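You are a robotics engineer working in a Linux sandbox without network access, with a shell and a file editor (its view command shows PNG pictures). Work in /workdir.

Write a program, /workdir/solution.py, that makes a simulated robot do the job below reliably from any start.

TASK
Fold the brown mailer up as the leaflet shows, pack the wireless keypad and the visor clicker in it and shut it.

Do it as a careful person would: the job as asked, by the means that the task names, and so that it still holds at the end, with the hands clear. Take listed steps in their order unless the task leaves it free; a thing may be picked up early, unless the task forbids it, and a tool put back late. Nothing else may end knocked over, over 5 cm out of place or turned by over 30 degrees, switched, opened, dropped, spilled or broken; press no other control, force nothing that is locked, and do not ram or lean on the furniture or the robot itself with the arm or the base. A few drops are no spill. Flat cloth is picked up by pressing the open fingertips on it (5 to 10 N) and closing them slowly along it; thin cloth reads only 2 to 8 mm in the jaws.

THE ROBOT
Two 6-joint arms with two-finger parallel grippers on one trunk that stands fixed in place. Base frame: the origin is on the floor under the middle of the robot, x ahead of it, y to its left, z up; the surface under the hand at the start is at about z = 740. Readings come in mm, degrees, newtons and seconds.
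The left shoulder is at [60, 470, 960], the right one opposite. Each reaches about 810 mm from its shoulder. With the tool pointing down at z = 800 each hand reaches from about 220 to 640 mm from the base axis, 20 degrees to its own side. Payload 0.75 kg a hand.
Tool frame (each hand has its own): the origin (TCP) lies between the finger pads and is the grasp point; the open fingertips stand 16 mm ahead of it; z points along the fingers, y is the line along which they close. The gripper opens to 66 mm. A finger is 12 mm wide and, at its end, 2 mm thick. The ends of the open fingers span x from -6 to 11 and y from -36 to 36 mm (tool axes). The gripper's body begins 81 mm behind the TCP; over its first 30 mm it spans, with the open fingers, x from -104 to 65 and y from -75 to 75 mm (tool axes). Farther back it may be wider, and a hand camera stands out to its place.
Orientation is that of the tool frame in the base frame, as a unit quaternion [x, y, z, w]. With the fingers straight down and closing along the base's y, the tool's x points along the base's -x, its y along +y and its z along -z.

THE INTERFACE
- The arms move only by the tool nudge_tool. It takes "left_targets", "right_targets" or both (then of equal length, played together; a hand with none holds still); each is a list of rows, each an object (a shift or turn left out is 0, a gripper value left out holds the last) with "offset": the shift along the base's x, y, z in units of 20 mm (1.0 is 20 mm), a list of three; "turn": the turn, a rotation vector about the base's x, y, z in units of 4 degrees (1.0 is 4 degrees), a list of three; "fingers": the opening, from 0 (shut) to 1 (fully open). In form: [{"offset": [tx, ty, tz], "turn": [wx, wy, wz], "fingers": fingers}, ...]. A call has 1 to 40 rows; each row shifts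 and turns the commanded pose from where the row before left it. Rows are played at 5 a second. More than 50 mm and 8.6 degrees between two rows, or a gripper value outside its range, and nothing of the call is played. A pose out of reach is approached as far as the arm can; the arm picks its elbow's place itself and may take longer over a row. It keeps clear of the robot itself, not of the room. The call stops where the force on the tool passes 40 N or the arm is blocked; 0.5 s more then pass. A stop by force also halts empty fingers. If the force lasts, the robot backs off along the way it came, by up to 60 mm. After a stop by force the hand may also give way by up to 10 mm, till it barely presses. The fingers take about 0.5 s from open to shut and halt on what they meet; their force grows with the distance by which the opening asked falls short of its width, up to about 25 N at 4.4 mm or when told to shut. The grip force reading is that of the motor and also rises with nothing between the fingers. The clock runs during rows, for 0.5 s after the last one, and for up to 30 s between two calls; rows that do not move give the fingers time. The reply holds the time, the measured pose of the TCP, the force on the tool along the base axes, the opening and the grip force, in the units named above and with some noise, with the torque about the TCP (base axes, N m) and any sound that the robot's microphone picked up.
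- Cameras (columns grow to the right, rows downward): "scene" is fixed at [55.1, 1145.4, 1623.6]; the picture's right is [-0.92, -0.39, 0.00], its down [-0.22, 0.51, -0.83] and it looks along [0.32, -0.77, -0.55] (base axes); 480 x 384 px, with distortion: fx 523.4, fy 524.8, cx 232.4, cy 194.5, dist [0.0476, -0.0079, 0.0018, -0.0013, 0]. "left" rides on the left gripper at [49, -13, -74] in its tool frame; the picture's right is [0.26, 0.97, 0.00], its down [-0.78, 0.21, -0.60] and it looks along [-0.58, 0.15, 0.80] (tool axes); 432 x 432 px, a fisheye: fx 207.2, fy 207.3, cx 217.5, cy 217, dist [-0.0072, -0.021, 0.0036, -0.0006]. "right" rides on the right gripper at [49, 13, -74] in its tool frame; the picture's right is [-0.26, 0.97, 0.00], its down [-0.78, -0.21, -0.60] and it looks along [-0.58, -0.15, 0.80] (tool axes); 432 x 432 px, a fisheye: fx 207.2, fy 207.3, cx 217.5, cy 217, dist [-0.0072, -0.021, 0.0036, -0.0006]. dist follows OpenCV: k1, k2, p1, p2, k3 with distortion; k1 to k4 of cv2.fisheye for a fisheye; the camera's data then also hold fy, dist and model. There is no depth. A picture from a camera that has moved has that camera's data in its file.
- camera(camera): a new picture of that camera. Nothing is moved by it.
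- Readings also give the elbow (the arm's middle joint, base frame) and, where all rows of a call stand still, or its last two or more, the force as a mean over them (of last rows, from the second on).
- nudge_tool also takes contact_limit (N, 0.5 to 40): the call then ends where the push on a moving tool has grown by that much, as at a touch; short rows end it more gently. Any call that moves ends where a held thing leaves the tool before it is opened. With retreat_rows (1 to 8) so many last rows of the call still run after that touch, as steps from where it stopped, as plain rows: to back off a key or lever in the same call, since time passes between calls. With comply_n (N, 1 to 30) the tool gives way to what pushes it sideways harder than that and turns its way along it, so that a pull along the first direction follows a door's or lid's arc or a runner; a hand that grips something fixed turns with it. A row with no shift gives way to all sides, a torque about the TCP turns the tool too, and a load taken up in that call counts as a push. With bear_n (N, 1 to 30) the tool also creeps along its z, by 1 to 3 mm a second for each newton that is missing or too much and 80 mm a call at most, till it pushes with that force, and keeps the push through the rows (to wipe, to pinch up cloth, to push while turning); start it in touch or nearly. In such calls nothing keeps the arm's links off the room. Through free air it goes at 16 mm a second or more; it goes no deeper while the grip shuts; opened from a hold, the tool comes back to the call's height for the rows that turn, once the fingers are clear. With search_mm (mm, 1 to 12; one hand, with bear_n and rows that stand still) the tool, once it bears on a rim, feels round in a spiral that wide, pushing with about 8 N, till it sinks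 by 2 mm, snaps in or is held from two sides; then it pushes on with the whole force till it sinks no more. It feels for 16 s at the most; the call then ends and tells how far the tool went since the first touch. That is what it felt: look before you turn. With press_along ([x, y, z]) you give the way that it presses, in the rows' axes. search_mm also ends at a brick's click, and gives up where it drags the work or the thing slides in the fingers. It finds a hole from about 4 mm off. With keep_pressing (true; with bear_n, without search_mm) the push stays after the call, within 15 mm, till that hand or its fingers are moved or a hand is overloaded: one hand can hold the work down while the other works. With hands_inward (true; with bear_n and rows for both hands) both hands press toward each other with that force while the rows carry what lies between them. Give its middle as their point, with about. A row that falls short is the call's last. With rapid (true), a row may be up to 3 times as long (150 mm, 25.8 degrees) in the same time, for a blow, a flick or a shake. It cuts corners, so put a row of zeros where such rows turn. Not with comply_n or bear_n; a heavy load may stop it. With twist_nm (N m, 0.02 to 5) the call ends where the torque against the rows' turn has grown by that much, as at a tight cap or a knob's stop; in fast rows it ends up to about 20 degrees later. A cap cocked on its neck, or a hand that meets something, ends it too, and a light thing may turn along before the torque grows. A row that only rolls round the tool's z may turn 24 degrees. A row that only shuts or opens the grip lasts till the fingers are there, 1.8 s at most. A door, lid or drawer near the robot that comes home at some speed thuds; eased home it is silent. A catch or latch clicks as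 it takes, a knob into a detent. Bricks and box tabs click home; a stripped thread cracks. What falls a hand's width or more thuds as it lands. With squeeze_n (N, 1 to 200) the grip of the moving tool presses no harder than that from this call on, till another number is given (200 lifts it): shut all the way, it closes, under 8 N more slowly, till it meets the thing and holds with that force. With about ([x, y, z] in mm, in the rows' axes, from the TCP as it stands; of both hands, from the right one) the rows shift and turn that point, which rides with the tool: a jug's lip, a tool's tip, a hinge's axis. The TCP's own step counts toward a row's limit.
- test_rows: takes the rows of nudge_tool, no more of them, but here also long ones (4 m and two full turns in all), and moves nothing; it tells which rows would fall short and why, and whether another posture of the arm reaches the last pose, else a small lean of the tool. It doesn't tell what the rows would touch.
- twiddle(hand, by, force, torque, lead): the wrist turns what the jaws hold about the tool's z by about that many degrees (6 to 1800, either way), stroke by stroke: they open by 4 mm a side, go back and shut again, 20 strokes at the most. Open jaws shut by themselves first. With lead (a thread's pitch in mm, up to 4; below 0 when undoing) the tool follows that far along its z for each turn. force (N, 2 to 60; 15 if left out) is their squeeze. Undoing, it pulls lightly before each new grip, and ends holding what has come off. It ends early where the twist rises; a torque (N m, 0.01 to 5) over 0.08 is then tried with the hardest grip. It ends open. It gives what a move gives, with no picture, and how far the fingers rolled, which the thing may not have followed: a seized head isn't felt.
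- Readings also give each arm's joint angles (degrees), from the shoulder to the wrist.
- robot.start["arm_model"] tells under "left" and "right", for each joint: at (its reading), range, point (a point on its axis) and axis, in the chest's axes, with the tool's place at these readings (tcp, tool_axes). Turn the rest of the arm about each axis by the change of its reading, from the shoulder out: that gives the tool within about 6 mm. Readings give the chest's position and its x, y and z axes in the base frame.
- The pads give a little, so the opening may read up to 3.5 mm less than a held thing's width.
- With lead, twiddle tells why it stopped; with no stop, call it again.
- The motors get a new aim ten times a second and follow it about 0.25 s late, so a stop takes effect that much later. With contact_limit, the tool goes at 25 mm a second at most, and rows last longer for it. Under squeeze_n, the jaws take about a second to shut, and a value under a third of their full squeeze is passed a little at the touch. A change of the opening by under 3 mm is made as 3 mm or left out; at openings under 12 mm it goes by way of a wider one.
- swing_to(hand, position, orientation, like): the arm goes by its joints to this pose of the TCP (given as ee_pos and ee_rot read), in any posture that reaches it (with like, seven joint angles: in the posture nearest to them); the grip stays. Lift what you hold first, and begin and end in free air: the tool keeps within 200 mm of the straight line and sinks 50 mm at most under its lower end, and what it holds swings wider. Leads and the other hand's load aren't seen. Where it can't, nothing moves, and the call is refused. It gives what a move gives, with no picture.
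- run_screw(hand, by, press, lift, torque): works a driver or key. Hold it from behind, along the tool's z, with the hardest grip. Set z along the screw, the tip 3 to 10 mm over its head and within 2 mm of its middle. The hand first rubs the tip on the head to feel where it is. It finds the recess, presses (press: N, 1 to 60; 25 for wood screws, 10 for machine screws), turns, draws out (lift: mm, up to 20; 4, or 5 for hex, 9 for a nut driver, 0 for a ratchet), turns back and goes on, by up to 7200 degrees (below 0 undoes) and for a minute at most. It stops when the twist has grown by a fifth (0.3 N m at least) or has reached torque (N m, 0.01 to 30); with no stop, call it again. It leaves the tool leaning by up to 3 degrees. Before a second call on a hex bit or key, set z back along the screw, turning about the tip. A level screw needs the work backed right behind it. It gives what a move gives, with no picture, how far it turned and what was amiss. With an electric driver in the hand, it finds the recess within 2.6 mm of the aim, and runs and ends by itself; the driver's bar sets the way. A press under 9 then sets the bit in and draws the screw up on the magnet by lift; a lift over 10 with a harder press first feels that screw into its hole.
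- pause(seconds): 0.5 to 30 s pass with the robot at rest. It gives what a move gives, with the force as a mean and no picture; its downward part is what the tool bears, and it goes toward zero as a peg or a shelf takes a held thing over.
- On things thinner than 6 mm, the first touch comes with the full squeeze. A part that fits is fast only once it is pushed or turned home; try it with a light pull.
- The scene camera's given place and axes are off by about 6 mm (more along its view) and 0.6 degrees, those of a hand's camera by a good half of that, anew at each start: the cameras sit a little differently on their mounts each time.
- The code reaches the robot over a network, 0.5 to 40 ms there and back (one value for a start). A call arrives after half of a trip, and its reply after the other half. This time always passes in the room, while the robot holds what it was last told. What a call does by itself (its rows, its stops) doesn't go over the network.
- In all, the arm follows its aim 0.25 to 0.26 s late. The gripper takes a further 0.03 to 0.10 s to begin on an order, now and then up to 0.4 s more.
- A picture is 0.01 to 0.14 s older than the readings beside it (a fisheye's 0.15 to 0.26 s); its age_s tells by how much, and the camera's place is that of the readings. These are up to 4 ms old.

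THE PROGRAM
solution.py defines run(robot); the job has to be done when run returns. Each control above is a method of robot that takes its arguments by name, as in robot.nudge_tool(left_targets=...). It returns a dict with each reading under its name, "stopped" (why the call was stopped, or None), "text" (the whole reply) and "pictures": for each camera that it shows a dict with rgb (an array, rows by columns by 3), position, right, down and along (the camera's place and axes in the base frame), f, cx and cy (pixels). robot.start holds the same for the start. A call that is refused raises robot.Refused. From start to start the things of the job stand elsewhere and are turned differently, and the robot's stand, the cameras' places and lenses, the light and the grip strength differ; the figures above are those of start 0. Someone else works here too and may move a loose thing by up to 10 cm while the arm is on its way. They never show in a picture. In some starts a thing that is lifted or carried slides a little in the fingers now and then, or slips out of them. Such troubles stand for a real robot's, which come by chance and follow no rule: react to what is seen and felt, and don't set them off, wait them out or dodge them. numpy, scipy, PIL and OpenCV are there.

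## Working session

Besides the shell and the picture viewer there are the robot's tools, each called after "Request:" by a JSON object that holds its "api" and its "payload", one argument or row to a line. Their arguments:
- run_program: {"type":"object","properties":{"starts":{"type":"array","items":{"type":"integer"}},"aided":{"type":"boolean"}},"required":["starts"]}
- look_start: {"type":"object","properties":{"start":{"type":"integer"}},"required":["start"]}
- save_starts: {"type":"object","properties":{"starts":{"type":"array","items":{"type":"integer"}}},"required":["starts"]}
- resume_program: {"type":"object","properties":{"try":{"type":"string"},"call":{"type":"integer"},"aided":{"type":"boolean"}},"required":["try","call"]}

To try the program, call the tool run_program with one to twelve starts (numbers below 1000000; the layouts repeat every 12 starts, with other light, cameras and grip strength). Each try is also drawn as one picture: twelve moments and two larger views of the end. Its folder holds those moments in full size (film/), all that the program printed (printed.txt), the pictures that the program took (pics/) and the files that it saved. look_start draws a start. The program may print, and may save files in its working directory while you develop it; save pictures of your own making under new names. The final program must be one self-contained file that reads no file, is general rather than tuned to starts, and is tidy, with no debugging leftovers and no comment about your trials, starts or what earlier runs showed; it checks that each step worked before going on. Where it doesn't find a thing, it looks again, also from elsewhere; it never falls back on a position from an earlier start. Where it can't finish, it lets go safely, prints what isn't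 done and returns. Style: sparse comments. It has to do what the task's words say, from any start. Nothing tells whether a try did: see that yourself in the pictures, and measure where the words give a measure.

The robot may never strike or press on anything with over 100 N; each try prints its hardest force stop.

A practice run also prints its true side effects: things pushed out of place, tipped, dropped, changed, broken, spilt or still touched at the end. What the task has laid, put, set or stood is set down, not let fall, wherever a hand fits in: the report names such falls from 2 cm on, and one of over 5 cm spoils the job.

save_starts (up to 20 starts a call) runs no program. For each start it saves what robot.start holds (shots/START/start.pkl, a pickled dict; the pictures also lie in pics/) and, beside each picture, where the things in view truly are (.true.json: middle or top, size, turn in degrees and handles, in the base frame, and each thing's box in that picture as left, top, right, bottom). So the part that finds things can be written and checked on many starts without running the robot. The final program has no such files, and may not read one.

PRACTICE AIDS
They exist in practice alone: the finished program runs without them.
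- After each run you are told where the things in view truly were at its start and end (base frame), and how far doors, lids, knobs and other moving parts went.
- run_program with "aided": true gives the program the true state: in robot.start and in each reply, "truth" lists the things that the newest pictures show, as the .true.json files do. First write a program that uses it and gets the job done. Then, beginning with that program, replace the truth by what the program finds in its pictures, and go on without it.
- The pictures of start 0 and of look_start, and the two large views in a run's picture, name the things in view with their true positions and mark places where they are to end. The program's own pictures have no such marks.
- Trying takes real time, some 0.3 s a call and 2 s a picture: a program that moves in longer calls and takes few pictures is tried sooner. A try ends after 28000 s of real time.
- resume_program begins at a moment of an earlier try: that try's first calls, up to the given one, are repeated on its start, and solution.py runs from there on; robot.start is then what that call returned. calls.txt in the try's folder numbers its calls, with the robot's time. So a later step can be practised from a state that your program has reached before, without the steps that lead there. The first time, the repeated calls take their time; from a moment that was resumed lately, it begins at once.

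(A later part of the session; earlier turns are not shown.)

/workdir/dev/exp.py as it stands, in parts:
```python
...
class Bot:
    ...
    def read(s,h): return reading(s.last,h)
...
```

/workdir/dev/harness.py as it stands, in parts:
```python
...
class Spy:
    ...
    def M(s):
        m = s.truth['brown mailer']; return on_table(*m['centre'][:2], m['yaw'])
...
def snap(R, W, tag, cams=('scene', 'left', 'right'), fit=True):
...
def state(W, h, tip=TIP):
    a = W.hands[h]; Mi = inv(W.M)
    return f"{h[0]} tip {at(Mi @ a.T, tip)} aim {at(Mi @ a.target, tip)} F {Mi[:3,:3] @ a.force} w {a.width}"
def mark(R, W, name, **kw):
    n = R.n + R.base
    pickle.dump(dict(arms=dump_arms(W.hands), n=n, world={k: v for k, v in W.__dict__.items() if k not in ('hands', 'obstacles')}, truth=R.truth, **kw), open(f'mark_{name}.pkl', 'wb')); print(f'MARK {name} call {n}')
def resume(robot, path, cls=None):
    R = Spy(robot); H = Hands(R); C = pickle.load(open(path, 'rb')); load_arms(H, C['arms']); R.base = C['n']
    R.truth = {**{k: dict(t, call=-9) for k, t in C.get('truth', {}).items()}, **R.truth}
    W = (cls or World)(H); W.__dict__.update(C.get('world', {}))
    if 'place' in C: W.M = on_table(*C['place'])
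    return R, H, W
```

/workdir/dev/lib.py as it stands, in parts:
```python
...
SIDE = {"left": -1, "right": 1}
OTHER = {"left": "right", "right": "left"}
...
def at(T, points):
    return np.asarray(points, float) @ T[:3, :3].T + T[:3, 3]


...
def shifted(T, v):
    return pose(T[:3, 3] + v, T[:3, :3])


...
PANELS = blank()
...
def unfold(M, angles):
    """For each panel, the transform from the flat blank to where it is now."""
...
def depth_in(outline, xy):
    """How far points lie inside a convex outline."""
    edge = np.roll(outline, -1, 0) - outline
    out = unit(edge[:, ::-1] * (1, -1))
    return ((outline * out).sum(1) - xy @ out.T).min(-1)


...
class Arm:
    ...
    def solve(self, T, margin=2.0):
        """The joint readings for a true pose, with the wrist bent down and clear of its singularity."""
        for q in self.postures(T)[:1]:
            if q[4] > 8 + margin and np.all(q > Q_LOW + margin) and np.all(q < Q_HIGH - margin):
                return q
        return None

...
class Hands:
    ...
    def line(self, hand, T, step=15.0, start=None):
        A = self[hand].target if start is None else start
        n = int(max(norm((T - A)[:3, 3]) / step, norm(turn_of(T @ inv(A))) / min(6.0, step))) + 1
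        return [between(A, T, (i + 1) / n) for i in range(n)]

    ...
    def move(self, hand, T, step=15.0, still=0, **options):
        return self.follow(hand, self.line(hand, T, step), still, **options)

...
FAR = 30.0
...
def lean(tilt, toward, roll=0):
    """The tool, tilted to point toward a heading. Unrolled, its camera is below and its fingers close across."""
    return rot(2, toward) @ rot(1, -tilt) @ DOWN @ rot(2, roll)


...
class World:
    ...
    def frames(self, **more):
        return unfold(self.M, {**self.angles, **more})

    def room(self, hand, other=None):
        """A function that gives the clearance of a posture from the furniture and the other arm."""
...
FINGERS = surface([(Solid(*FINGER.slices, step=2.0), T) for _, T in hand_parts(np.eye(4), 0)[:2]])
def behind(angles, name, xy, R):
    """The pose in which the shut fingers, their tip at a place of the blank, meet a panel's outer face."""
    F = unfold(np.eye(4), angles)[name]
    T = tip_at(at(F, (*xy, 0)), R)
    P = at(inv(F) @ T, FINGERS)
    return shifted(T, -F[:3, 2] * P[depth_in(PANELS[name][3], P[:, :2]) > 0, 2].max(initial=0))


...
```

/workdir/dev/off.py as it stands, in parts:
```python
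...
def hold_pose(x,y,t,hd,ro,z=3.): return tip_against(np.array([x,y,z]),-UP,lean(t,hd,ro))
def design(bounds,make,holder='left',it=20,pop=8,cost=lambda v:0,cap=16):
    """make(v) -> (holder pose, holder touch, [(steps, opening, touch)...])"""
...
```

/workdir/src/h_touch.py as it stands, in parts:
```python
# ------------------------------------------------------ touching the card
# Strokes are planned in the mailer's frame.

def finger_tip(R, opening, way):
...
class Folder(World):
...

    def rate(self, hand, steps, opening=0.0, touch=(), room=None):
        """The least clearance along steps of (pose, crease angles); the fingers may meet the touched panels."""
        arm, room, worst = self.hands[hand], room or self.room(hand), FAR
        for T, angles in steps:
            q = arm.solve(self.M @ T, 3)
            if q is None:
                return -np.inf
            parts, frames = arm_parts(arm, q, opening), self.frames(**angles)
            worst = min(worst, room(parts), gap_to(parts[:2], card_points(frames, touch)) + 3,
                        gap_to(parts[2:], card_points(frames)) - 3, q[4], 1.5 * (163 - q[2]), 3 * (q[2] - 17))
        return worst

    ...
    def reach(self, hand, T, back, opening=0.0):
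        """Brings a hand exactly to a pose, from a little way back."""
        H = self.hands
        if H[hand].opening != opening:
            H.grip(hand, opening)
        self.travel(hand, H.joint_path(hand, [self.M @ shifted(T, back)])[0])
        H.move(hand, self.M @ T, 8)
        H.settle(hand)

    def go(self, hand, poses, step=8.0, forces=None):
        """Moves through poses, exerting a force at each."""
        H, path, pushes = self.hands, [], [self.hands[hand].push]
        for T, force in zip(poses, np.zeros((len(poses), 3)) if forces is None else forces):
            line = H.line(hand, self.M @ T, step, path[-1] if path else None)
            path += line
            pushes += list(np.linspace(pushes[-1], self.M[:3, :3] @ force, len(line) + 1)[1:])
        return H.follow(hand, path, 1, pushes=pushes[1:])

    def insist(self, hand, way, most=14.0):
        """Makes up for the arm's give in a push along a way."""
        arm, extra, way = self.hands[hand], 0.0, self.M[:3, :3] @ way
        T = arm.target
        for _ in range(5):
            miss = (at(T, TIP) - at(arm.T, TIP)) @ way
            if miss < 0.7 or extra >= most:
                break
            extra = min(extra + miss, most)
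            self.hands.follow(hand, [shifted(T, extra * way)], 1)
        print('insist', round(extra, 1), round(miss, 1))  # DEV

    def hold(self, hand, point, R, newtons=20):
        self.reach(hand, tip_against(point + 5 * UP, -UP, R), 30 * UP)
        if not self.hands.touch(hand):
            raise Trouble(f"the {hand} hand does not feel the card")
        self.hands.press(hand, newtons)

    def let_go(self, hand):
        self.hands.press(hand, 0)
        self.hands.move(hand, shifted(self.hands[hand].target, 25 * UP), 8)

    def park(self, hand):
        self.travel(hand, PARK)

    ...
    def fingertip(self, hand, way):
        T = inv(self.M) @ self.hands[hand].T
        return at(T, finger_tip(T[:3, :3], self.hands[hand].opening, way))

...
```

```bash
cd /workdir && cat dev/harness.py dev/off.py dev/e5_walls.py dev/sd.py dev/mk.py dev/sheet.py
```

```text
# ---- dev harness
import os, pickle, threading, time, sys
np.set_printoptions(precision=1, suppress=True, linewidth=200)
ODDS = 5
class Spy:
    """wraps the robot: watchdog, call count, truth, picture log"""
    def __init__(s, robot):
        s.r = robot; s.start = robot.start; s.Refused = robot.Refused; s.n = 0; s.base = 0; s.truth = {}; s.t = time.time(); s.log = []; s.last = robot.start
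        s.note(robot.start)
        def dog():
            while True:
                time.sleep(5)
                if time.time() - s.t > 240: print('WATCHDOG', flush=True); os._exit(3)
        threading.Thread(target=dog, daemon=True).start()
    def note(s, r):
        for t in r.get('truth', []) or []: s.truth[t['name'].replace('brown mailer ', '')] = dict(t, call=s.n)
    def __getattr__(s, name):
        def f(**kw):
            r = getattr(s.r, name)(**kw); s.n += 1; s.t = time.time(); s.note(r)
            if name != 'camera' and name != 'test_rows':
                s.last = r
                odd = [l for l in r['text'].split('\n') if l.split(':')[0].replace(' ', '_') not in KNOWN and 'joints allow' not in l and 'stops so far' not in l]
                if odd: print(f'  [{s.n}] ODD', '; '.join(odd)[:170]); s.odd = s.__dict__.get('odd', 0) + 1; assert s.odd < ODDS, 'too odd'
            return r
        return f
    def M(s):
        m = s.truth['brown mailer']; return on_table(*m['centre'][:2], m['yaw'])
    def angles(s):
        return {SHORT(k): t['now'] for k, t in s.truth.items() if 'now' in t}
    def brief(s):
        m = s.truth['brown mailer']
        return f"box {m['centre'][0]:.0f},{m['centre'][1]:.0f},{m['yaw']:.0f} " + (f"TILT {m['tilt']} " if m.get('tilt') else '') + ' '.join(f"{ABBR(SHORT(k))}{'' if s.n - t['call'] < 3 else '?'}={t['now']:.0f}" for k, t in sorted(s.truth.items()) if abs(t.get('now', 0)) > 1.5)
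def SHORT(k): return k.replace(' wall top', ' top').replace(' wall', '').replace('lid wing', 'wing').replace(' flap', '')
def ABBR(k): return k.replace('left ', 'L').replace('right ', 'R').replace('front ear', 'fe').replace('back ear', 'be')
KNOWN = {'time', 'chest_position', 'chest_axes'} | {h + '_' + k for h in HANDS for k in ('ee_pos', 'ee_rot', 'ft_force', 'moment', 'grip_width', 'finger_force', 'joint_angles', 'elbow', 'mean_force')}
def dump_arms(H): return {h: dict(H[h].__dict__) for h in HANDS}
def load_arms(H, d):
    for h in HANDS: H[h].__dict__.update({k: v for k, v in d[h].items() if k != 'lag' or v[0, 1] > -1.5})

def truth_state(R, fresh=6):
    """pose from all listed panel middles, and the angles"""
    ang = R.angles(); M0 = R.M(); t0 = R.truth['brown mailer']['call']; rows = []
    F = unfold(np.eye(4), ang)
    for k, t in R.truth.items():
        n = SHORT(k)
        if n in PANELS and t['call'] >= t0 - 2 and abs(ang.get(n, 0)) < 3 and n not in ('tuck',) and 'wing' not in n:
            o = PANELS[n][3]; rows.append((at(F[n], [*(o.min(0) + o.max(0)) / 2, 1.5]), t['centre']))
    return M0, ang
def snap(R, W, tag, cams=('scene', 'left', 'right'), fit=True):
    from PIL import Image
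    H = W.hands; V = [H.look(c) for c in cams]
    for c, v in zip(cams, V): Image.fromarray(v.rgb).save(f's_{R.n:03d}_{tag}_{c}.png')
    W.angles.update(R.angles()); M = G55 @ R.M(); note = ''
    pickle.dump(dict(views=[(v.camera, v.lens, v.T) for v in V], M=M, angles=dict(W.angles), truth=R.truth, arms=dump_arms(H)), open(f'd_{R.n:03d}_{tag}.pkl', 'wb'))
    if fit:
        W.M, _, share = fit_mailer([v for v in V if v.camera != 'scene'], M, W.angles, reaches=(6, 3, 2)); D = inv(M) @ W.M
        note = f'| fit {D[:2,3]} {heading(D[:,0]):.1f} {share:.2f}'
    print(f'[{R.n}] {tag}:', R.brief(), note)
    assert not STRICT or R.truth['brown mailer'].get('tilt', 0) < 25 and norm((M - W.M)[:3, 3]) < 12, 'box lost'
STRICT = True
G55 = on_table(311.5, 5.5, -84.7) @ inv(on_table(315, 5, -84))
def state(W, h, tip=TIP):
    a = W.hands[h]; Mi = inv(W.M)
    return f"{h[0]} tip {at(Mi @ a.T, tip)} aim {at(Mi @ a.target, tip)} F {Mi[:3,:3] @ a.force} w {a.width}"
def mark(R, W, name, **kw):
    n = R.n + R.base
    pickle.dump(dict(arms=dump_arms(W.hands), n=n, world={k: v for k, v in W.__dict__.items() if k not in ('hands', 'obstacles')}, truth=R.truth, **kw), open(f'mark_{name}.pkl', 'wb')); print(f'MARK {name} call {n}')
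def resume(robot, path, cls=None):
    R = Spy(robot); H = Hands(R); C = pickle.load(open(path, 'rb')); load_arms(H, C['arms']); R.base = C['n']
    R.truth = {**{k: dict(t, call=-9) for k, t in C.get('truth', {}).items()}, **R.truth}
    W = (cls or World)(H); W.__dict__.update(C.get('world', {}))
    if 'place' in C: W.M = on_table(*C['place'])
    return R, H, W
import sys;sys.path.insert(0,'/workdir/dev')
exec(open('/workdir/dev/lib.py').read());exec(open('/workdir/dev/harness.py').read())
class Fake:
    start=pickle.load(open('/workdir/shots/55/start.pkl','rb'));Refused=Exception
H=Hands(Fake);W=Folder(H);W.M=on_table(370,-25,-90)
for h in HANDS: H[h].goal=PARK.copy()
def put(h,T,opening=0):
    H[h].goal=H[h].solve(W.M@T,3);H[h].opening=opening;assert H[h].goal is not None
def detail(h,steps,opening=0,touch=()):
    room=W.room(h)
    for T,st in steps:
        q=H[h].solve(W.M@T,3)
        if q is None: print(st,'unreachable',H[h].postures(W.M@T)[:1]);continue
        P=arm_parts(H[h],q,opening);F=W.frames(**st)
        g={n:(gap_to(P[:2],at(F[n],CARD_POINTS[n])),gap_to(P[2:],at(F[n],CARD_POINTS[n]))) for n in PANELS}
        print({ABBR(k):round(v) for k,v in st.items()},'room %.0f'%room(P),'q',q.round(),' '.join(f'{ABBR(n)}:{a:.0f}/{b:.0f}' for n,(a,b) in g.items() if min(a,b)<14))
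def rank(h,options,plan,opening=0,touch=(),n=8):
    room=W.room(h);r=sorted([(W.rate(h,plan(o),opening,touch,room),i,o) for i,o in enumerate(options)],key=lambda t:(-t[0],t[1]))
    print(h,' '.join(f'{o}:{g:.0f}' for g,i,o in r[:n]));return r[0][2]
from itertools import product
from scipy.optimize import differential_evolution as de
W.M=on_table(378,-25,-90)
def hold_pose(x,y,t,hd,ro,z=3.): return tip_against(np.array([x,y,z]),-UP,lean(t,hd,ro))
def design(bounds,make,holder='left',it=20,pop=8,cost=lambda v:0,cap=16):
    """make(v) -> (holder pose, holder touch, [(steps, opening, touch)...])"""
    h=OTHER[holder]
    def score(v,show=False):
        T,ht,strokes=make(v);H[h].goal=PARK;g=30
        if T is not None:
            states=[(T,st) for steps,_,_ in strokes for _,st in steps]
            g=W.rate(holder,states,0,ht)
            if show: detail(holder,[states[0],states[-1]])
            if g<-50: return 100
            put(holder,T)
        else: H[holder].goal=PARK
        for steps,w,touch in strokes:
            g=min(g,W.rate(h,steps,w,touch))
            if show: detail(h,steps,w)
        return -max(min(g,cap+.1*(g-cap)),-90)+cost(v)
    r=de(score,bounds,maxiter=it,popsize=pop,seed=1,polish=False,tol=0);print('best',r.x.round(),round(-r.fun,1));score(r.x,True);return r.x
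def run(robot):
    R,H,W=resume(robot,'/workdir/runs/019_start55/mark_held.pkl',Folder);h='right'
    W.let_go('left');snap(R,W,'start');Mi=inv(W.M)
    k=R.truth['wireless keypad'];print(k)
    G=pose((*k['centre'][:2],TABLE+20),rot(2,k['yaw']+90)@DOWN);W.reach(h,Mi@G,40*UP,66.);print(H.grip(h,0))
    H.move(h,shifted(G,40*UP));G=pose((340,-420,TABLE+20),G[:3,:3]);H.move(h,shifted(G,40*UP),25);H.move(h,G,8);H.grip(h,66);H.move(h,shifted(G,50*UP))
    W.hold('left',np.array([55,-30,3.]),lean(43,89,38),22);snap(R,W,'held');mark(R,W,'held')
    c,w,st=(104,56.5,0),(0,1,0),(0,-90)
    for k in range(3):
        W.hook(h,c,w,58,44,st);snap(R,W,'hooked');a0=W.angles['back']
        if a0>6: break
    mark(R,W,'hooked');T=fork_pose(0,66,146,44)
    W.reach(h,shifted(T,9*UP),(0,0,40),66.);print(H.touch(h),W.fingertip(h,-UP));z=W.fingertip(h,-UP)[2]+1.5
    W.go(h,[shifted(T,(z+1)*UP)]);snap(R,W,'before')
    W.go(h,[shifted(fork_pose(0,66,x,44),z*UP) for x in (140,72)],5);print(W.fingertip(h,-UP),state(W,h));snap(R,W,'under')
    for lo,hi,w in ((10,70,66),(70,90,9),(90,112,9),(112,130,30)):
        H[h].opening=w
        W.go(h,[fork_pose(a,w) for a in np.linspace(lo,hi,5)],8,[arc_point(0,(0,1,0),a+90,a/18) for a in np.linspace(lo,hi,5)]);print(state(W,h));snap(R,W,f'a{hi}')
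    R.pause(seconds=8);snap(R,W,'over')
    W.go(h,[fork_pose(a,30) for a in (115,100,85,75)]);W.go(h,[shifted(fork_pose(75,30),(0,12,0)),shifted(fork_pose(75,30),(80,15,35))]);W.let_go('left');snap(R,W,'back')
    mark(R,W,'back')
    W.park('right');W.hold('left',np.array([-50,-8,3.]),lean(43,-9,228),22);snap(R,W,'held')
    c,w,st=(-22,-56.5,0),(0,-1,0),(0,-90)
    for k in range(3):
        W.hook('right',c,w,61,58,st);snap(R,W,'hooked');a0=W.angles['front']
        if a0>15: break
    W.let_go('left');W.park('right');snap(R,W,'free');W.hold('left',np.array([-15,33,3.]),lean(30,37,140),22);snap(R,W,'held2');mark(R,W,'held2')
    c,st=(60,-56.5,0),(-11,-90)
    W.reach('right',shifted(shove_pose(c,w,st,a0,61,8),(0,-8,0)),30*UP,66.)
    for lo,hi in ((a0,60),(60,100),(100,142)):
        W.go('right',[shove_pose(c,w,st,a,61,min(16,a/2.5)) for a in np.linspace(lo,hi,6)],8,[arc_point(0,w,a+90,a/22) for a in np.linspace(lo,hi,6)]);print(state(W,'right'));snap(R,W,f'a{hi}')
    R.pause(seconds=8);snap(R,W,'over')
    W.go('right',[shove_pose(c,w,st,a,61) for a in range(130,59,-10)]+[hook_pose(c,w,st,75,85,pitch=15)]);snap(R,W,'front')
    W.let_go('left');W.park('right');W.park('left');snap(R,W,'front');mark(R,W,'front')
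def mirror(T): return np.diag([-1.,1,1,1])@T@np.diag([1.,-1,1,1])
def side(o,th,h='right'): return {h+' outer':o,h+' top':th/2,h+' inner':th/2}
def stance_of(t,sideways,roll): return rot(1,t)@rot(0,sideways)@lean(0,180,roll)
def roll_pose(o,th,t,y=0,sideways=0,roll=90,r1=42):
    F=unfold(np.eye(4),side(o,th));R=stance_of(t,sideways,roll)
    lead=at(F['right inner'],(156.3+r1,y,0));out=R[:,1]*np.sign(R[0,1]);O=F['right outer']
    w=np.clip((O[:3,3]-lead)@O[:3,2]/(out@O[:3,2]) if out@O[:3,2]<-.1 else 99,0,62)
    lead=lead-F['right inner'][:3,2]*max(0,-2*out@F['right inner'][:3,2])
    return tip_at(lead+out*w/2,R),w
def curl_pose(o,th,y=0,sideways=0,roll=90,pitch=20):
    F=unfold(np.eye(4),side(o,th));c=at(F['right inner'],(156.3,y,1.5))-(0,0,1.5)
    return shove_pose(c,(1,0,0),(0,roll),o+th,58.7,pitch,16)
ROLL=((25,40,52),(38,60,56),(50,85,56),(70,95,42),(90,105,28),(90,125,22),(90,145,14),(90,165,5),(90,180,0))
import sys,glob
s=''.join(open(f).read() for f in sorted(glob.glob('/workdir/src/*.py')))
open('/workdir/dev/lib.py','w').write(s)
if len(sys.argv)>1: s+='\n'+open('/workdir/dev/harness.py').read()+'\n'+open(sys.argv[1]).read()
open('/workdir/solution.py','w').write(s)
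compile(s,'solution.py','exec')
import sys,glob,re
from PIL import Image,ImageDraw
# usage: sheet.py run pattern cols [crop x0 y0 x1 y1] [scale]
run=glob.glob(f'/workdir/runs/{int(sys.argv[1]):03d}_*');run=sorted(run)
if ':' in sys.argv[2]: st,pat=sys.argv[2].split(':');run=[r for r in run if r.endswith('start'+st)]
else: pat=sys.argv[2]
fs=[f for f in sorted(glob.glob(run[0]+'/s_*.png')) if re.search(pat,f.split('/')[-1])]
cols=int(sys.argv[3]);crop=[int(a) for a in sys.argv[4:8]];sc=float(sys.argv[8]) if len(sys.argv)>8 else 1
ims=[]
for f in fs:
    im=Image.open(f)
    if crop and 'scene' in f: im=im.crop(crop)
    if 'scene' in f or not crop: im=im.resize((int(im.width*sc),int(im.height*sc)),Image.BICUBIC)
    ImageDraw.Draw(im).text((3,3),f.split('/')[-1][2:-4],fill=(255,255,0));ims.append(im)
w=max(i.width for i in ims);h=max(i.height for i in ims)
S=Image.new('RGB',(w*min(cols,len(ims)),h*((len(ims)+cols-1)//cols)))
for k,i in enumerate(ims): S.paste(i,(w*(k%cols),h*(k//cols)))
S.save('/workdir/v/s.png');print(len(ims),S.size)
```

```bash
cd /workdir && cat src/c_fit.py src/e_calib.py dev/e1.py; ls runs/038_start55 | head -80; cat runs/038_start55/printed.txt | tail -40
```

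```text
# ------------------------------------------------- fitting it to pictures

def rim_now(frames, index, lift):
    F = np.array([frames[name] for name in PANELS])[RIM_PANEL[index]]
    return np.einsum("nij,nj->ni", F[:, :3, :3], RIM_POINT[index] + lift[:, None] * UP) + F[:, :3, 3]


def silhouette(view, frames):
    """The rim samples that show against the background: number, face, pixel, outward way in the picture."""
    index, eye = np.arange(len(RIM_PANEL)), view.T[:3, 3]
    R = np.array([frames[name][:3, :3] for name in PANELS])[RIM_PANEL]
    P = rim_now(frames, index, np.zeros(len(index)))
    out, face = np.einsum("nij,nj->ni", R, RIM_OUT), R[:, :, 2]
    sight = unit(P - eye)
    across = unit(np.cross(sight, np.cross(face, out)))
    across *= np.sign((across * out).sum(1))[:, None]
    lift = CARD / 2 * np.sign((across * face).sum(1))
    P = P + lift[:, None] * face
    far = norm(P - eye, axis=1)
    beside = unit(P + across * (3.5 * far / view.focus[0] + 1.5)[:, None] - eye)
    pixel = view.project(P)
    along = unit(view.project(P + 0.5 * np.cross(face, out)) - pixel)
    way = along[:, ::-1] * (1, -1)
    way *= np.sign(((view.project(P + 0.5 * across) - pixel) * way).sum(1))[:, None]
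    ok = (cast(frames, eye, beside)[1] < 0) & view.inside(pixel, 5) & (np.abs((sight * face).sum(1)) > 0.15)
    return index[ok], lift[ok], pixel[ok], way[ok]


def match_edges(view, frames, reach):
    """Seeks the step from brown to not brown near each silhouette sample."""
    index, lift, pixel, way = silhouette(view, frames)
    steps = np.arange(-reach - 2, reach + 2.1, 0.5)
    line = pixel[:, None] + way[:, None] * steps[:, None]
    warm, light = view.sample(view.warm, line), view.sample(view.light, line)
    lit = view.inside(line) & (light > 0.36 * view.white)
    drop = (warm[:, :-8] - warm[:, 8:]) * lit[:, :-8] * lit[:, 8:]
    slope = warm[:, 3:-5] - warm[:, 5:-3]
    k = np.clip(((drop > 0.045) * slope).argmax(1), 1, slope.shape[1] - 2)
    i = np.arange(len(k))
    a, b, c = slope[i, k - 1], slope[i, k], slope[i, k + 1]
    offset = steps[k + 4] + 0.25 * np.clip((a - c) / np.minimum(a - 2 * b + c, -1e-9), -1, 1)
    ok = drop[i, k] > 0.045
    seen = lit[:, len(steps) // 2 - 4] & lit[:, len(steps) // 2 + 4]
    return index[ok], lift[ok], (pixel + way * offset[:, None])[ok], way[ok], int(seen.sum())


def locate_camera(view, frames, reach=28):
    """Moves the view's camera till the mailer's outline fits. Returns the number and share of samples that do."""
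    for r in [r for r in (28, 20, 12, 6) if r <= reach] + [3, 2]:
        index, lift, found, way, seen = match_edges(view, frames, r)
        if len(index) < 40:
            return 0, 0.0
        P = rim_now(frames, index, lift)
        fit = least_squares(lambda x: ((view.project(P, view.T @ small(x)) - found) * way).sum(1),
                            np.zeros(6), loss="cauchy", f_scale=max(0.5, r / 6), max_nfev=12)
        view.T = view.T @ small(fit.x)
    good = np.abs(fit.fun) < 1
    view.matches = index[good], lift[good], found[good], way[good]
    return int(good.sum()), good.sum() / max(seen, 1)


def fit_mailer(views, M, angles, free=(), reaches=(12, 6, 3, 2)):
    """Fits the mailer's place, and the free creases, to views. Returns them with the share of samples that fit."""
    def state(x):
        return M @ pose((x[0], x[1], 0), rot(2, x[2])), {**angles, **{n: angles.get(n, 0) + d for n, d in zip(free, x[3:])}}

    def misses(x):
        frames = unfold(*state(x))
        return np.concatenate([((view.project(rim_now(frames, index, lift)) - found) * way).sum(1)
                               for view, (index, lift, found, way, _) in zip(views, matches)] + [x / spread])

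    x, spread = np.zeros(3 + len(free)), np.array([15, 15, 8] + [20] * len(free))
    for reach in reaches:
        frames = unfold(*state(x))
        matches = [match_edges(view, frames, reach) for view in views]
        fit = least_squares(misses, x, loss="cauchy", f_scale=max(0.7, reach / 5), max_nfev=8)
        x = fit.x
    return *state(x), (np.abs(fit.fun[:-len(x)]) < 1.5).sum() / max(1, sum(m[4] for m in matches))


# ------------------------------------------------------------- calibration

def calibrate(hands, groups):
    """Fits both arms' errors to views of the flat blank. A group is [x, y, yaw] with the views taken there."""
    data = []
    for g, (_, views) in enumerate(groups):
        for view in views:
            index, lift, found, way = [a[::3] for a in view.matches]
            data.append((g, view, RIM_POINT[index] + lift[:, None] * UP, found, way))
    first = np.ravel([place for place, _ in groups])

    def misses(x):
        errors = dict(zip(HANDS, x[:30].reshape(2, 15)))
        out = [x[:30] / np.tile(Arm.SPREAD, 2), (x[30:] - first) / 50]
        for g, view, P, found, way in data:
            T = hands.camera_pose(view, errors[view.camera])
            e = ((view.project(at(on_table(*x[30 + 3 * g:33 + 3 * g]), P), T) - found) * way).sum(1)
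            out.append(0.7 * e / (1 + (e / 2) ** 2) ** 0.25)
        return np.concatenate(out)

    x = least_squares(misses, np.concatenate([hands[h].error for h in HANDS] + [first]), max_nfev=12).x
    for h, error in zip(HANDS, x[:30].reshape(2, 15)):
        hands[h].error = error
    for group, place in zip(groups, x[30:].reshape(-1, 3)):
        group[0] = place
    return np.sqrt(np.mean(misses(x)[len(x):] ** 2))


def viewpoints(arm, M, count):
    """Postures with well spread wrist angles whose camera sees the blank."""
    rng, found = np.random.default_rng(1), []
    for _ in range(2500):
        R = turn(rng.uniform(0, 45) * rot(2, rng.uniform(0, 360))[0]) @ rot(2, rng.uniform(0, 360)) @ DOWN
        sight = R @ (-0.75, -0.15 * SIDE[arm.hand], 0.64)
        if sight[2] > -0.7:
            continue
        eye = at(M, (rng.uniform(-40, 40), rng.uniform(10, 70), 0)) + sight / sight[2] * rng.uniform(180, 250)
        T = pose(eye - R @ (49, 0, -74), R)
        q = arm.solve(T, 7)
        if q is not None and abs(q[3]) < 75 and T[2, 3] > 850 and 260 < T[0, 3] < 440 and at(T, (0, 0, -200))[0] > 190:
            found.append(q)
    found = np.array(found)
    chosen = [found[np.abs(found - np.median(found, 0)).sum(1).argmin()]]
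    while len(chosen) < count:
        gaps = norm((found[:, None] - np.array(chosen)) * (2, 2, 1.5, 1, 1.3, 0.5), axis=2).min(1)
        chosen.append(found[gaps.argmax()])
    return sorted(chosen, key=lambda q: q[5])
PARK={h:np.array([25,5,95,0,75,25.]) for h in HANDS}
def run(robot):
    R=Spy(robot);H=Hands(R);M=R.M();place=[M[0,3],M[1,3],heading(M[:,0])]
    for h in HANDS: H.swing(h,H[h].angles+[0,-2,0,0,0,0])
    H.run({h:H.arc(h,PARK[h]) for h in HANDS})
    G=[[place,[]]]
    for h in HANDS:
        for q in viewpoints(H[h],M,9):
            H.run({h:H.arc(h,q)},2);v=H.look(h);n,s=locate_camera(v,unfold(on_table(*G[0][0]),{}));print(h,q,n,round(s,2))
            if n>90 and s>.55: G[0][1].append(v)
        H.run({h:H.arc(h,PARK[h])})
    t=time.time();print(calibrate(H,G),G[0][0],time.time()-t)
    np.set_printoptions(precision=2)
    for h in HANDS: print(H[h].error)
    for v in G[0][1]:
        T=H.camera_pose(v,H[v.camera].error);locate_camera(v,unfold(on_table(*G[0][0]),{}),12);print((v.T-T)[:3,3],turn_of(v.T@inv(T)))
    print('call',R.n);pickle.dump(dict(arms=dump_arms(H),place=G[0][0],n=R.n),open('/workdir/dev/cal55.pkl','wb'))
    V=[]
    # the right gripper seen by the left camera
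    for w in (66,0):
        for h in HANDS: H.grip(h,w);V.append(('tips',h,w,H.look(h),H[h].T))
    TL=pose([330,90,880],aim([.1,-.55,-.83],[1,0,0]))
    for k in (1,-1):
        TL=pose([330,90,880],aim([0,-1,-.25],[k,0,0]))
        if H['left'].solve(TL) is not None: break
    H.grip('left',66)
    TL=pose([340,85,850],aim([.25,-.7,-.55],[1,0.3,0]));print(H['left'].solve(TL))
    H.run({'left':H.arc('left',H['left'].solve(TL))},2)
    for yaw in (0,30,60,90,120,150,180,-30,-60,-90,-120):
        q=H['right'].solve(pose([400,-80,775],rot(2,yaw)@DOWN))
        if q is None: continue
        H.run({'right':H.arc('right',q)},1);e=H.settle('right');print(yaw,e,H['right'].lag.ravel());V.append(('shape',yaw,0,H.look('left'),H['right'].T))
    pickle.dump([(a,b,c,v.lens,v.T,T) for a,b,c,v,T in V],open('V.pkl','wb'))
calls.txt
d_005_start.pkl
d_031_held.pkl
d_050_hooked.pkl
d_068_hooked.pkl
d_085_before.pkl
d_089_under.pkl
d_093_a70.pkl
d_097_a90.pkl
d_101_a112.pkl
d_105_a130.pkl
d_109_over.pkl
d_116_back.pkl
d_129_held.pkl
d_149_hooked.pkl
d_168_hooked.pkl
d_174_free.pkl
d_189_held2.pkl
d_196_a60.pkl
d_200_a100.pkl
d_204_a142.pkl
d_208_over.pkl
d_212_front.pkl
d_219_front.pkl
film
film.png
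mark_back.pkl
mark_front.pkl
mark_held.pkl
mark_held2.pkl
mark_hooked.pkl
pics
printed.txt
s_005_start_left.png
s_005_start_right.png
s_005_start_scene.png
s_031_held_left.png
s_031_held_right.png
s_031_held_scene.png
s_050_hooked_left.png
s_050_hooked_right.png
s_050_hooked_scene.png
s_068_hooked_left.png
s_068_hooked_right.png
s_068_hooked_scene.png
s_085_before_left.png
s_085_before_right.png
s_085_before_scene.png
s_089_under_left.png
s_089_under_right.png
s_089_under_scene.png
s_093_a70_left.png
s_093_a70_right.png
s_093_a70_scene.png
s_097_a90_left.png
s_097_a90_right.png
s_097_a90_scene.png
s_101_a112_left.png
s_101_a112_right.png
s_101_a112_scene.png
s_105_a130_left.png
s_105_a130_right.png
s_105_a130_scene.png
s_109_over_left.png
s_109_over_right.png
s_109_over_scene.png
s_116_back_left.png
s_116_back_right.png
s_116_back_scene.png
s_129_held_left.png
s_129_held_right.png
s_129_held_scene.png
s_149_hooked_left.png
s_149_hooked_right.png
s_149_hooked_scene.png
s_168_hooked_left.png
s_168_hooked_right.png
s_168_hooked_scene.png
s_174_free_left.png
s_174_free_right.png
up [ 1.4 40.3 36.6] 54.42917452780605
[68] hooked: box 375,-31,-91 back=8 Rbe=10 | fit [1.5 1.4] 0.4 0.64
MARK hooked call 157
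True [144.8 101.7   3.1]
[85] before: box 376,-31,-91 back=8 Rbe=10 | fit [-0.6  3.3] 0.9 0.71
[ 72.8 103.4   3.9] r tip [ 56.5 103.4  32.6] aim [ 55.5 100.5  33.2] F [ 3.4 -2.1  1.6] w 66.1
[89] under: box 376,-31,-91 back=12 Rbe=26 | fit [-2.9  4.9] 0.4 0.63
r tip [73.  44.8 52.5] aim [72.  42.5 55. ] F [ 3.6 -0.7  1.7] w 66.1
[93] a70: box 376,-31,-91 back=63 Rbe=13 | fit [-1.5 -0.6] 0.0 0.56
r tip [71.6 53.  49.3] aim [74.5 53.5 46.7] F [-3.2  9.3 -4.6] w 9.0
[97] a90: box 375,-31,-91 back=94 Rbe=7 | fit [0.9 3.1] 1.2 0.66
r tip [70.7 36.6 45.1] aim [74.4 36.7 42.8] F [-5.5 10.9 -3.8] w 9.5
[101] a112: box 375,-31,-91 back=110 Rbe=5 | fit [0.7 2.1] 1.2 0.82
r tip [71.7 13.4 34.8] aim [73.5 14.  34.1] F [-3.1  8.8 -2.4] w 31.1
[105] a130: box 375,-31,-91 back=133 lid=-3 | fit [ 0.2 -1.2] 1.3 0.80
[109] over: box 375,-31,-91 back=133 lid=-4 | fit [0.7 0.2] 0.5 0.73
[116] back: box 375,-31,-91 back=76 Rbe=6 | fit [2.8 1.1] 0.9 0.63
MARK back call 205
[129] held: box 376,-33,-91 back=74 Rbe=6 | fit [-0.4  1.8] 0.1 0.86
touch [ -21. -121.    1.]
in [ -20.1 -116.3    1.4] [ 10.  -15.8   8.6]
up [  8.7 -23.1  43.6] 49.35453600037124
[149] hooked: box 377,-34,-91 back=74 front=6 Rbe=6 | fit [-2.8  1.4] 0.3 0.81
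touch [ -21.  -120.8    1.2]
in [ -18.4 -115.4    1.1] [ 11.9 -15.4  12.2]
up [  5.2 -29.8  43.7] 52.92610388381194
[168] hooked: box 378,-34,-91 back=74 front=26 Rbe=6 | fit [-5.9  0.6] 0.1 0.72
[174] free: box 378,-34,-91 back=74 front=26 Rbe=6 | fit [-1.4  0.8] 0.5 0.62
[189] held2: box 379,-35,-91 back=74 front=26 Rbe=6 | fit [0.7 0.1] 0.8 0.69
MARK held2 call 278
r tip [ 59.7 -51.5  45.3] aim [ 60.  -51.2  46.6] F [-0.5 -3.7 -5.2] w 66.1
[196] a60: box 379,-35,-91 back=74 front=57 Rbe=6 | fit [-1.2  1.9] 0.1 0.62
r tip [ 61.  -17.5  53.8] aim [ 60.  -18.6  54.2] F [ 4.8 -8.2  2.3] w 66.1
[200] a100: box 379,-35,-91 back=74 front=102 Rbe=6 | fit [-2.3  0.9] 0.3 0.71
r tip [61.3  8.  39.6] aim [60.   9.  38.9] F [ 7.  -8.7 12.1] w 66.1
[204] a142: box 379,-35,-91 back=74 front=142 Lfe=-12 Rbe=6 Rfe=-12 | fit [-2.7  2. ] 0.1 0.53
[208] over: box 379,-35,-91 back=74 front=144 Lfe=-22 Rbe=6 Rfe=-22 | fit [-2.5  1.8] 0.2 0.59
[212] front: box 379,-35,-91 back=74 front=85 Lfe=-8 Rbe=6 Rfe=-8 | fit [-2.   0.6] 0.6 0.62
[219] front: box 379,-35,-91 back?=74 front?=85 Lfe?=-8 Rbe=6 Rfe=-8 | fit [-1.9  1.8] 0.5 0.80
MARK front call 308
```

```bash
cd /workdir && python3 dev/sheet.py 38 's_[12].._front' 3 && ls start0/pics
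```

```text
6 (1440, 864)
000_left.json
000_left.png
000_right.json
000_right.png
000_scene.json
000_scene.png
```

View /workdir/v/s.png

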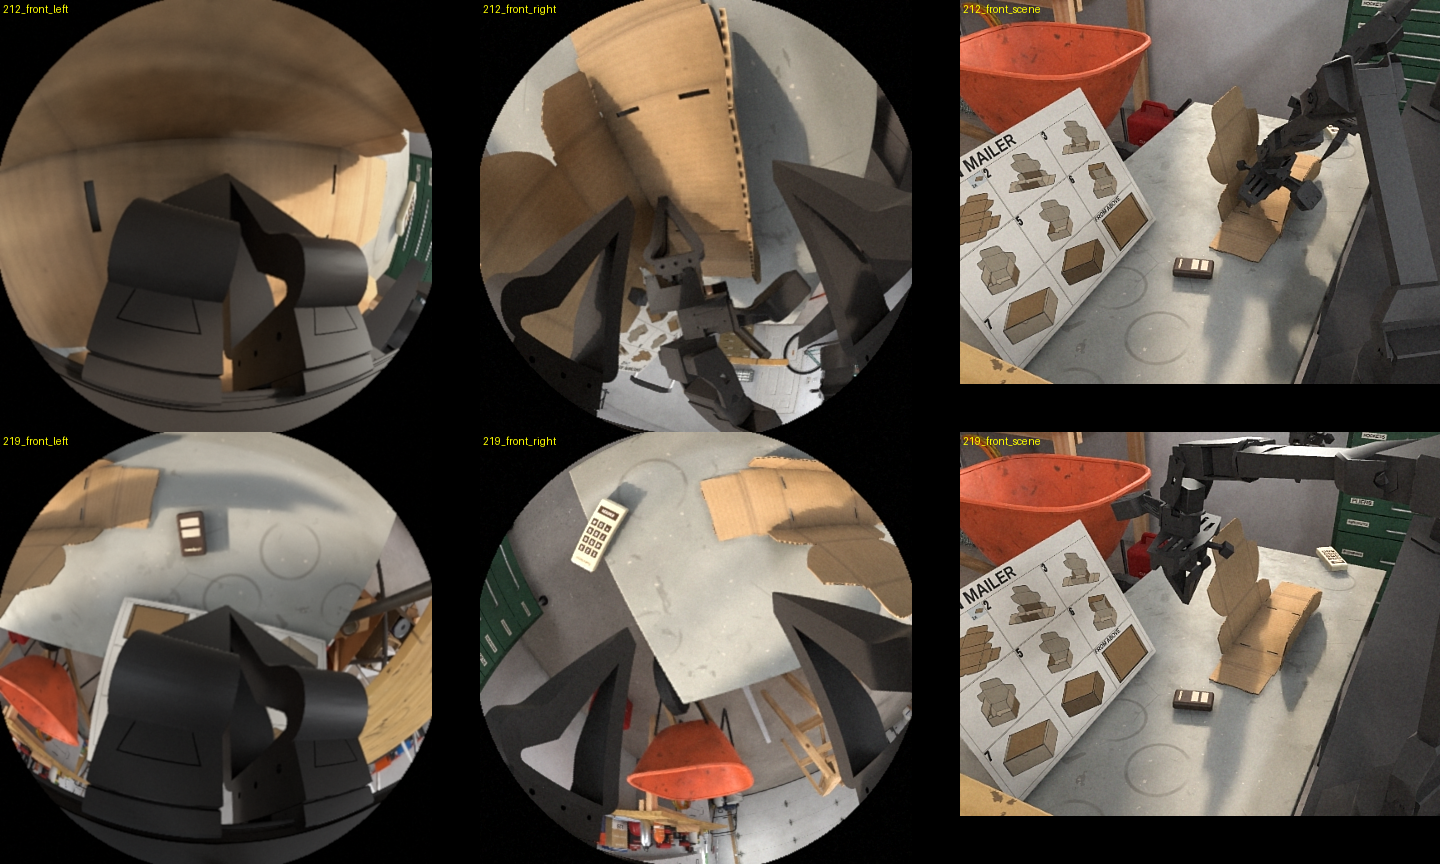

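```bash
cd /workdir && python3 dev/mk.py && cat > dev/t8.py <<'E'
exec(open('/workdir/dev/off.py').read())
W.angles={'back':74,'front':85}
def contact(angles,name,T):
    F=unfold(np.eye(4),angles)[name];P=at(inv(F)@T,FINGERS);P=P[depth_in(PANELS[name][3],P[:,:2])>0]
    p=P[P[:,2].argmax()];return abs(p[0])-85,abs(p[1])-56.5
A=(0,30,60,90,115,145)
def mk(name,sg,base):
    def make(v):
        st=[]
        for a in A:
            ang={**W.angles,**base,name:a};t=a/145
            R=lean(v[0]+t*(v[3]-v[0]),v[1]+t*(v[4]-v[1]),v[2])
            st.append((behind(ang,name,(85+38,sg*(56.5+20)),R),{**base,name:a}))
        return hold_pose(-50,-8,43,-9,228),('floor',),[(st,0,(name,))]
    return make
for name,sg,base in (('right back ear',1,{}),('right front ear',-1,{'right back ear':84}),('right back ear',1,{'right front ear':84})):
    make=mk(name,sg,base)
    def cost(v):
        c=[contact({**W.angles,**s},name,T)[1] for T,s in make(v)[2][0][0]]
        return 0.2*np.mean(c)+.02*abs(v[0]-v[3])+.02*abs(v[1]-v[4])
    print(name,base)
    v=design([(10,65),(100,260),(-180,180),(10,65),(100,260)],make,cost=cost,it=12,pop=7,cap=12)
    print([np.round(contact({**W.angles,**s},name,T)) for T,s in make(v)[2][0][0]])
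E
time timeout 560 python3 dev/t8.py
```

```text
right back ear {}
best [ 53. 174.  39.  48. 152.] -0.8
{'Rbe': 0} room 25 q [42. 45. 95. 71. 37. 17.] floor:2/30 Lfe:18/7 Louter:14/25
{'Rbe': 145} room 25 q [42. 45. 95. 71. 37. 17.] floor:2/30 Lfe:18/7 Louter:14/25
{'Rbe': 0} room 16 q [ 22.  43. 104.  89.  46. -99.] Rbe:1/30
{'Rbe': 30} room 26 q [  25.   38.  114.   99.   41. -104.] Rbe:1/30
{'Rbe': 60} room 30 q [  30.   34.  119.  110.   36. -107.] Rbe:2/30
{'Rbe': 90} room 30 q [  35.   33.  119.  120.   31. -109.] Rbe:3/30
{'Rbe': 115} room 30 q [  38.   33.  118.  127.   26. -110.] Rfe:30/12 Rbe:3/30
{'Rbe': 145} room 30 q [  41.   35.  114.  133.   21. -110.] Rfe:30/8 Rbe:2/30 Rwing:27/13
[array([52., 25.]), array([51., 22.]), array([42., 16.]), array([36., 25.]), array([37., 25.]), array([35., 24.])]
right front ear {'right back ear': 84}
best [ 50. 177.  66.  52. 176.] -0.2
{'Rbe': 84, 'Rfe': 0} room 25 q [42. 45. 95. 71. 37. 17.] floor:2/30 Lfe:18/7 Louter:14/25
{'Rbe': 84, 'Rfe': 145} room 25 q [42. 45. 95. 71. 37. 17.] floor:2/30 Lfe:18/7 Louter:14/25
{'Rbe': 84, 'Rfe': 0} room 17 q [ 33.  30. 133. 113.  42. -94.] Rfe:-0/30
{'Rbe': 84, 'Rfe': 30} room 18 q [ 31.  32. 129. 107.  42. -89.] Rfe:2/30
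{'Rbe': 84, 'Rfe': 60} room 19 q [ 31.  33. 125. 105.  41. -85.] Rfe:2/30
{'Rbe': 84, 'Rfe': 90} room 19 q [ 33.  34. 121. 105.  40. -82.] Rfe:1/30 Rinner:30/12
{'Rbe': 84, 'Rfe': 115} room 18 q [ 36.  35. 119. 107.  39. -82.] Rfe:3/30 Rinner:30/11
{'Rbe': 84, 'Rfe': 145} room 16 q [ 38.  36. 119. 111.  38. -83.] front:2/30 Rfe:2/30 Rinner:30/9
[array([52., 25.]), array([38., 23.]), array([41., 23.]), array([43., 23.]), array([33., 20.]), array([35., 20.])]
right back ear {'right front ear': 84}
best [ 49. 180.  36.  45. 165.] -1.1
{'Rfe': 84, 'Rbe': 0} room 25 q [42. 45. 95. 71. 37. 17.] floor:2/30 Lfe:18/7 Louter:14/25
{'Rfe': 84, 'Rbe': 145} room 25 q [42. 45. 95. 71. 37. 17.] floor:2/30 Lfe:18/7 Louter:14/25
{'Rfe': 84, 'Rbe': 0} room 26 q [ 22.  43. 101.  77.  46. -94.] Rbe:0/30
{'Rfe': 84, 'Rbe': 30} room 30 q [ 24.  38. 109.  84.  42. -98.] Rbe:1/30
{'Rfe': 84, 'Rbe': 60} room 30 q [ 28.  35. 113.  90.  38. -99.] Rbe:3/30
{'Rfe': 84, 'Rbe': 90} room 30 q [ 32.  34. 114.  95.  33. -98.] Rbe:4/30
{'Rfe': 84, 'Rbe': 115} room 30 q [ 35.  35. 112.  97.  30. -96.] Rfe:10/30 Rbe:3/30
{'Rfe': 84, 'Rbe': 145} room 30 q [ 37.  36. 109.  97.  26. -91.] Rfe:11/30 Rbe:3/30 Rwing:16/8
[array([52., 25.]), array([52., 30.]), array([36., 25.]), array([37., 25.]), array([38., 25.]), array([36., 24.])]
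real	0m46.710s
user	0m46.276s
sys	0m0.094s
```

```bash
cd /workdir && python3 - <<'E'
import re
s=open('src/h_touch.py').read()
s=s.replace('''# Strokes are planned in the mailer's frame.
''','''# Strokes are planned in the mailer's frame as if the right hand worked and the left one held.
''')
s=s.replace('''    def rate(self, hand, steps''','''    worker, holder = "right", "left"

    def employ(self, hand):
        self.worker, self.holder = hand, OTHER[hand]

    @property
    def frame(self):
        return self.M @ np.diag([SIDE[self.worker], 1, 1, 1])

    def placed(self, T):
        return self.frame @ T @ np.diag([1, SIDE[self.worker], 1, 1])

    def planned(self, T):
        return inv(self.frame) @ T @ np.diag([1, SIDE[self.worker], 1, 1])

    def named(self, name):
        side, _, rest = name.partition(" ")
        return OTHER[side] + " " + rest if rest and self.worker == "left" else name

    def mirrored(self, angles):
        return {self.named(name): angle for name, angle in angles.items()}

    def rate(self, hand, steps''')
s=s.replace('''        arm, room, worst = self.hands[hand], room or self.room(hand), FAR
        for T, angles in steps:
            q = arm.solve(self.M @ T, 3)''','''        arm, room, worst = self.hands[hand], room or self.room(hand), FAR
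        touch = [self.named(name) for name in touch]
        for T, angles in steps:
            q = arm.solve(self.placed(T), 3)''')
s=s.replace("self.frames(**angles)","self.frames(**self.mirrored(angles))")
s=s.replace("[self.M @ shifted(T, back)]","[self.placed(shifted(T, back))]").replace("H.move(hand, self.M @ T, 8)","H.move(hand, self.placed(T), 8)")
s=s.replace("H.line(hand, self.M @ T, step","H.line(hand, self.placed(T), step").replace("self.M[:3, :3] @ force","self.frame[:3, :3] @ force")
s=s.replace("self.M[:3, :3] @ way","self.frame[:3, :3] @ way")
s=s.replace("T = inv(self.M) @ self.hands[hand].T\n","T = self.planned(self.hands[hand].T)\n")
open('src/h_touch.py','w').write(s)
s=open('dev/harness.py').read()
s=s.replace('''    a = W.hands[h]; Mi = inv(W.M)
''','''    a = W.hands[h]; Mi = inv(W.frame)
''')
open('dev/harness.py','w').write(s)
s=open('dev/off.py').read()
s=s.replace('W.M@T','W.placed(T)')
open('dev/off.py','w').write(s)
E
cat > dev/e7.py <<'E'
def ear(R,W,name,sg,l0,l1,top=142,hold=8):
    H=W.hands;h=W.worker;base=W.mirrored(W.angles)
    def P(a):
        t=np.clip(a/145,0,1);return behind({**base,name:a},name,(85+38,sg*(56.5+20)),lean(*(np.array(l0)*(1-t)+np.array(l1)*t)))
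    def F(a): return unfold(np.eye(4),{**base,name:a})[name][:3,2]*max(a,0)/45
    a0=base.get(name,0);n=unfold(np.eye(4),base)[name][:3,2]
    W.reach(h,shifted(P(a0),-8*n),np.array([25,0,25.])-6*n)
    for lo,hi in ((a0,70),(70,top)):
        A=np.linspace(lo,hi,8);W.go(h,[P(a) for a in A],8,[F(a) for a in A]);print(state(W,h));snap(R,W,f'a{hi}')
    R.pause(seconds=hold);snap(R,W,'over')
    W.go(h,[P(a) for a in np.linspace(top,65,8)]+[shifted(P(65),(25,0,25))]);snap(R,W,'ear')
def run(robot):
    R,H,W=resume(robot,'/workdir/runs/038_start55/mark_front.pkl',Folder)
    for h in ('right','left'):
        W.employ(h)
        W.hold(W.holder,np.array([-50,-8,3.]),lean(43,-9,228),18);snap(R,W,'held')
        ear(R,W,'right back ear',1,(52,175,40),(46,158,40))
        ear(R,W,'right front ear',-1,(50,177,66),(50,177,66))
        W.park(h)
        if h=='right': W.let_go(W.holder);W.park(W.holder)
        snap(R,W,'ears');mark(R,W,'ears_'+h)
E
python3 dev/mk.py dev/e7.py
```

```text
(no output)
```

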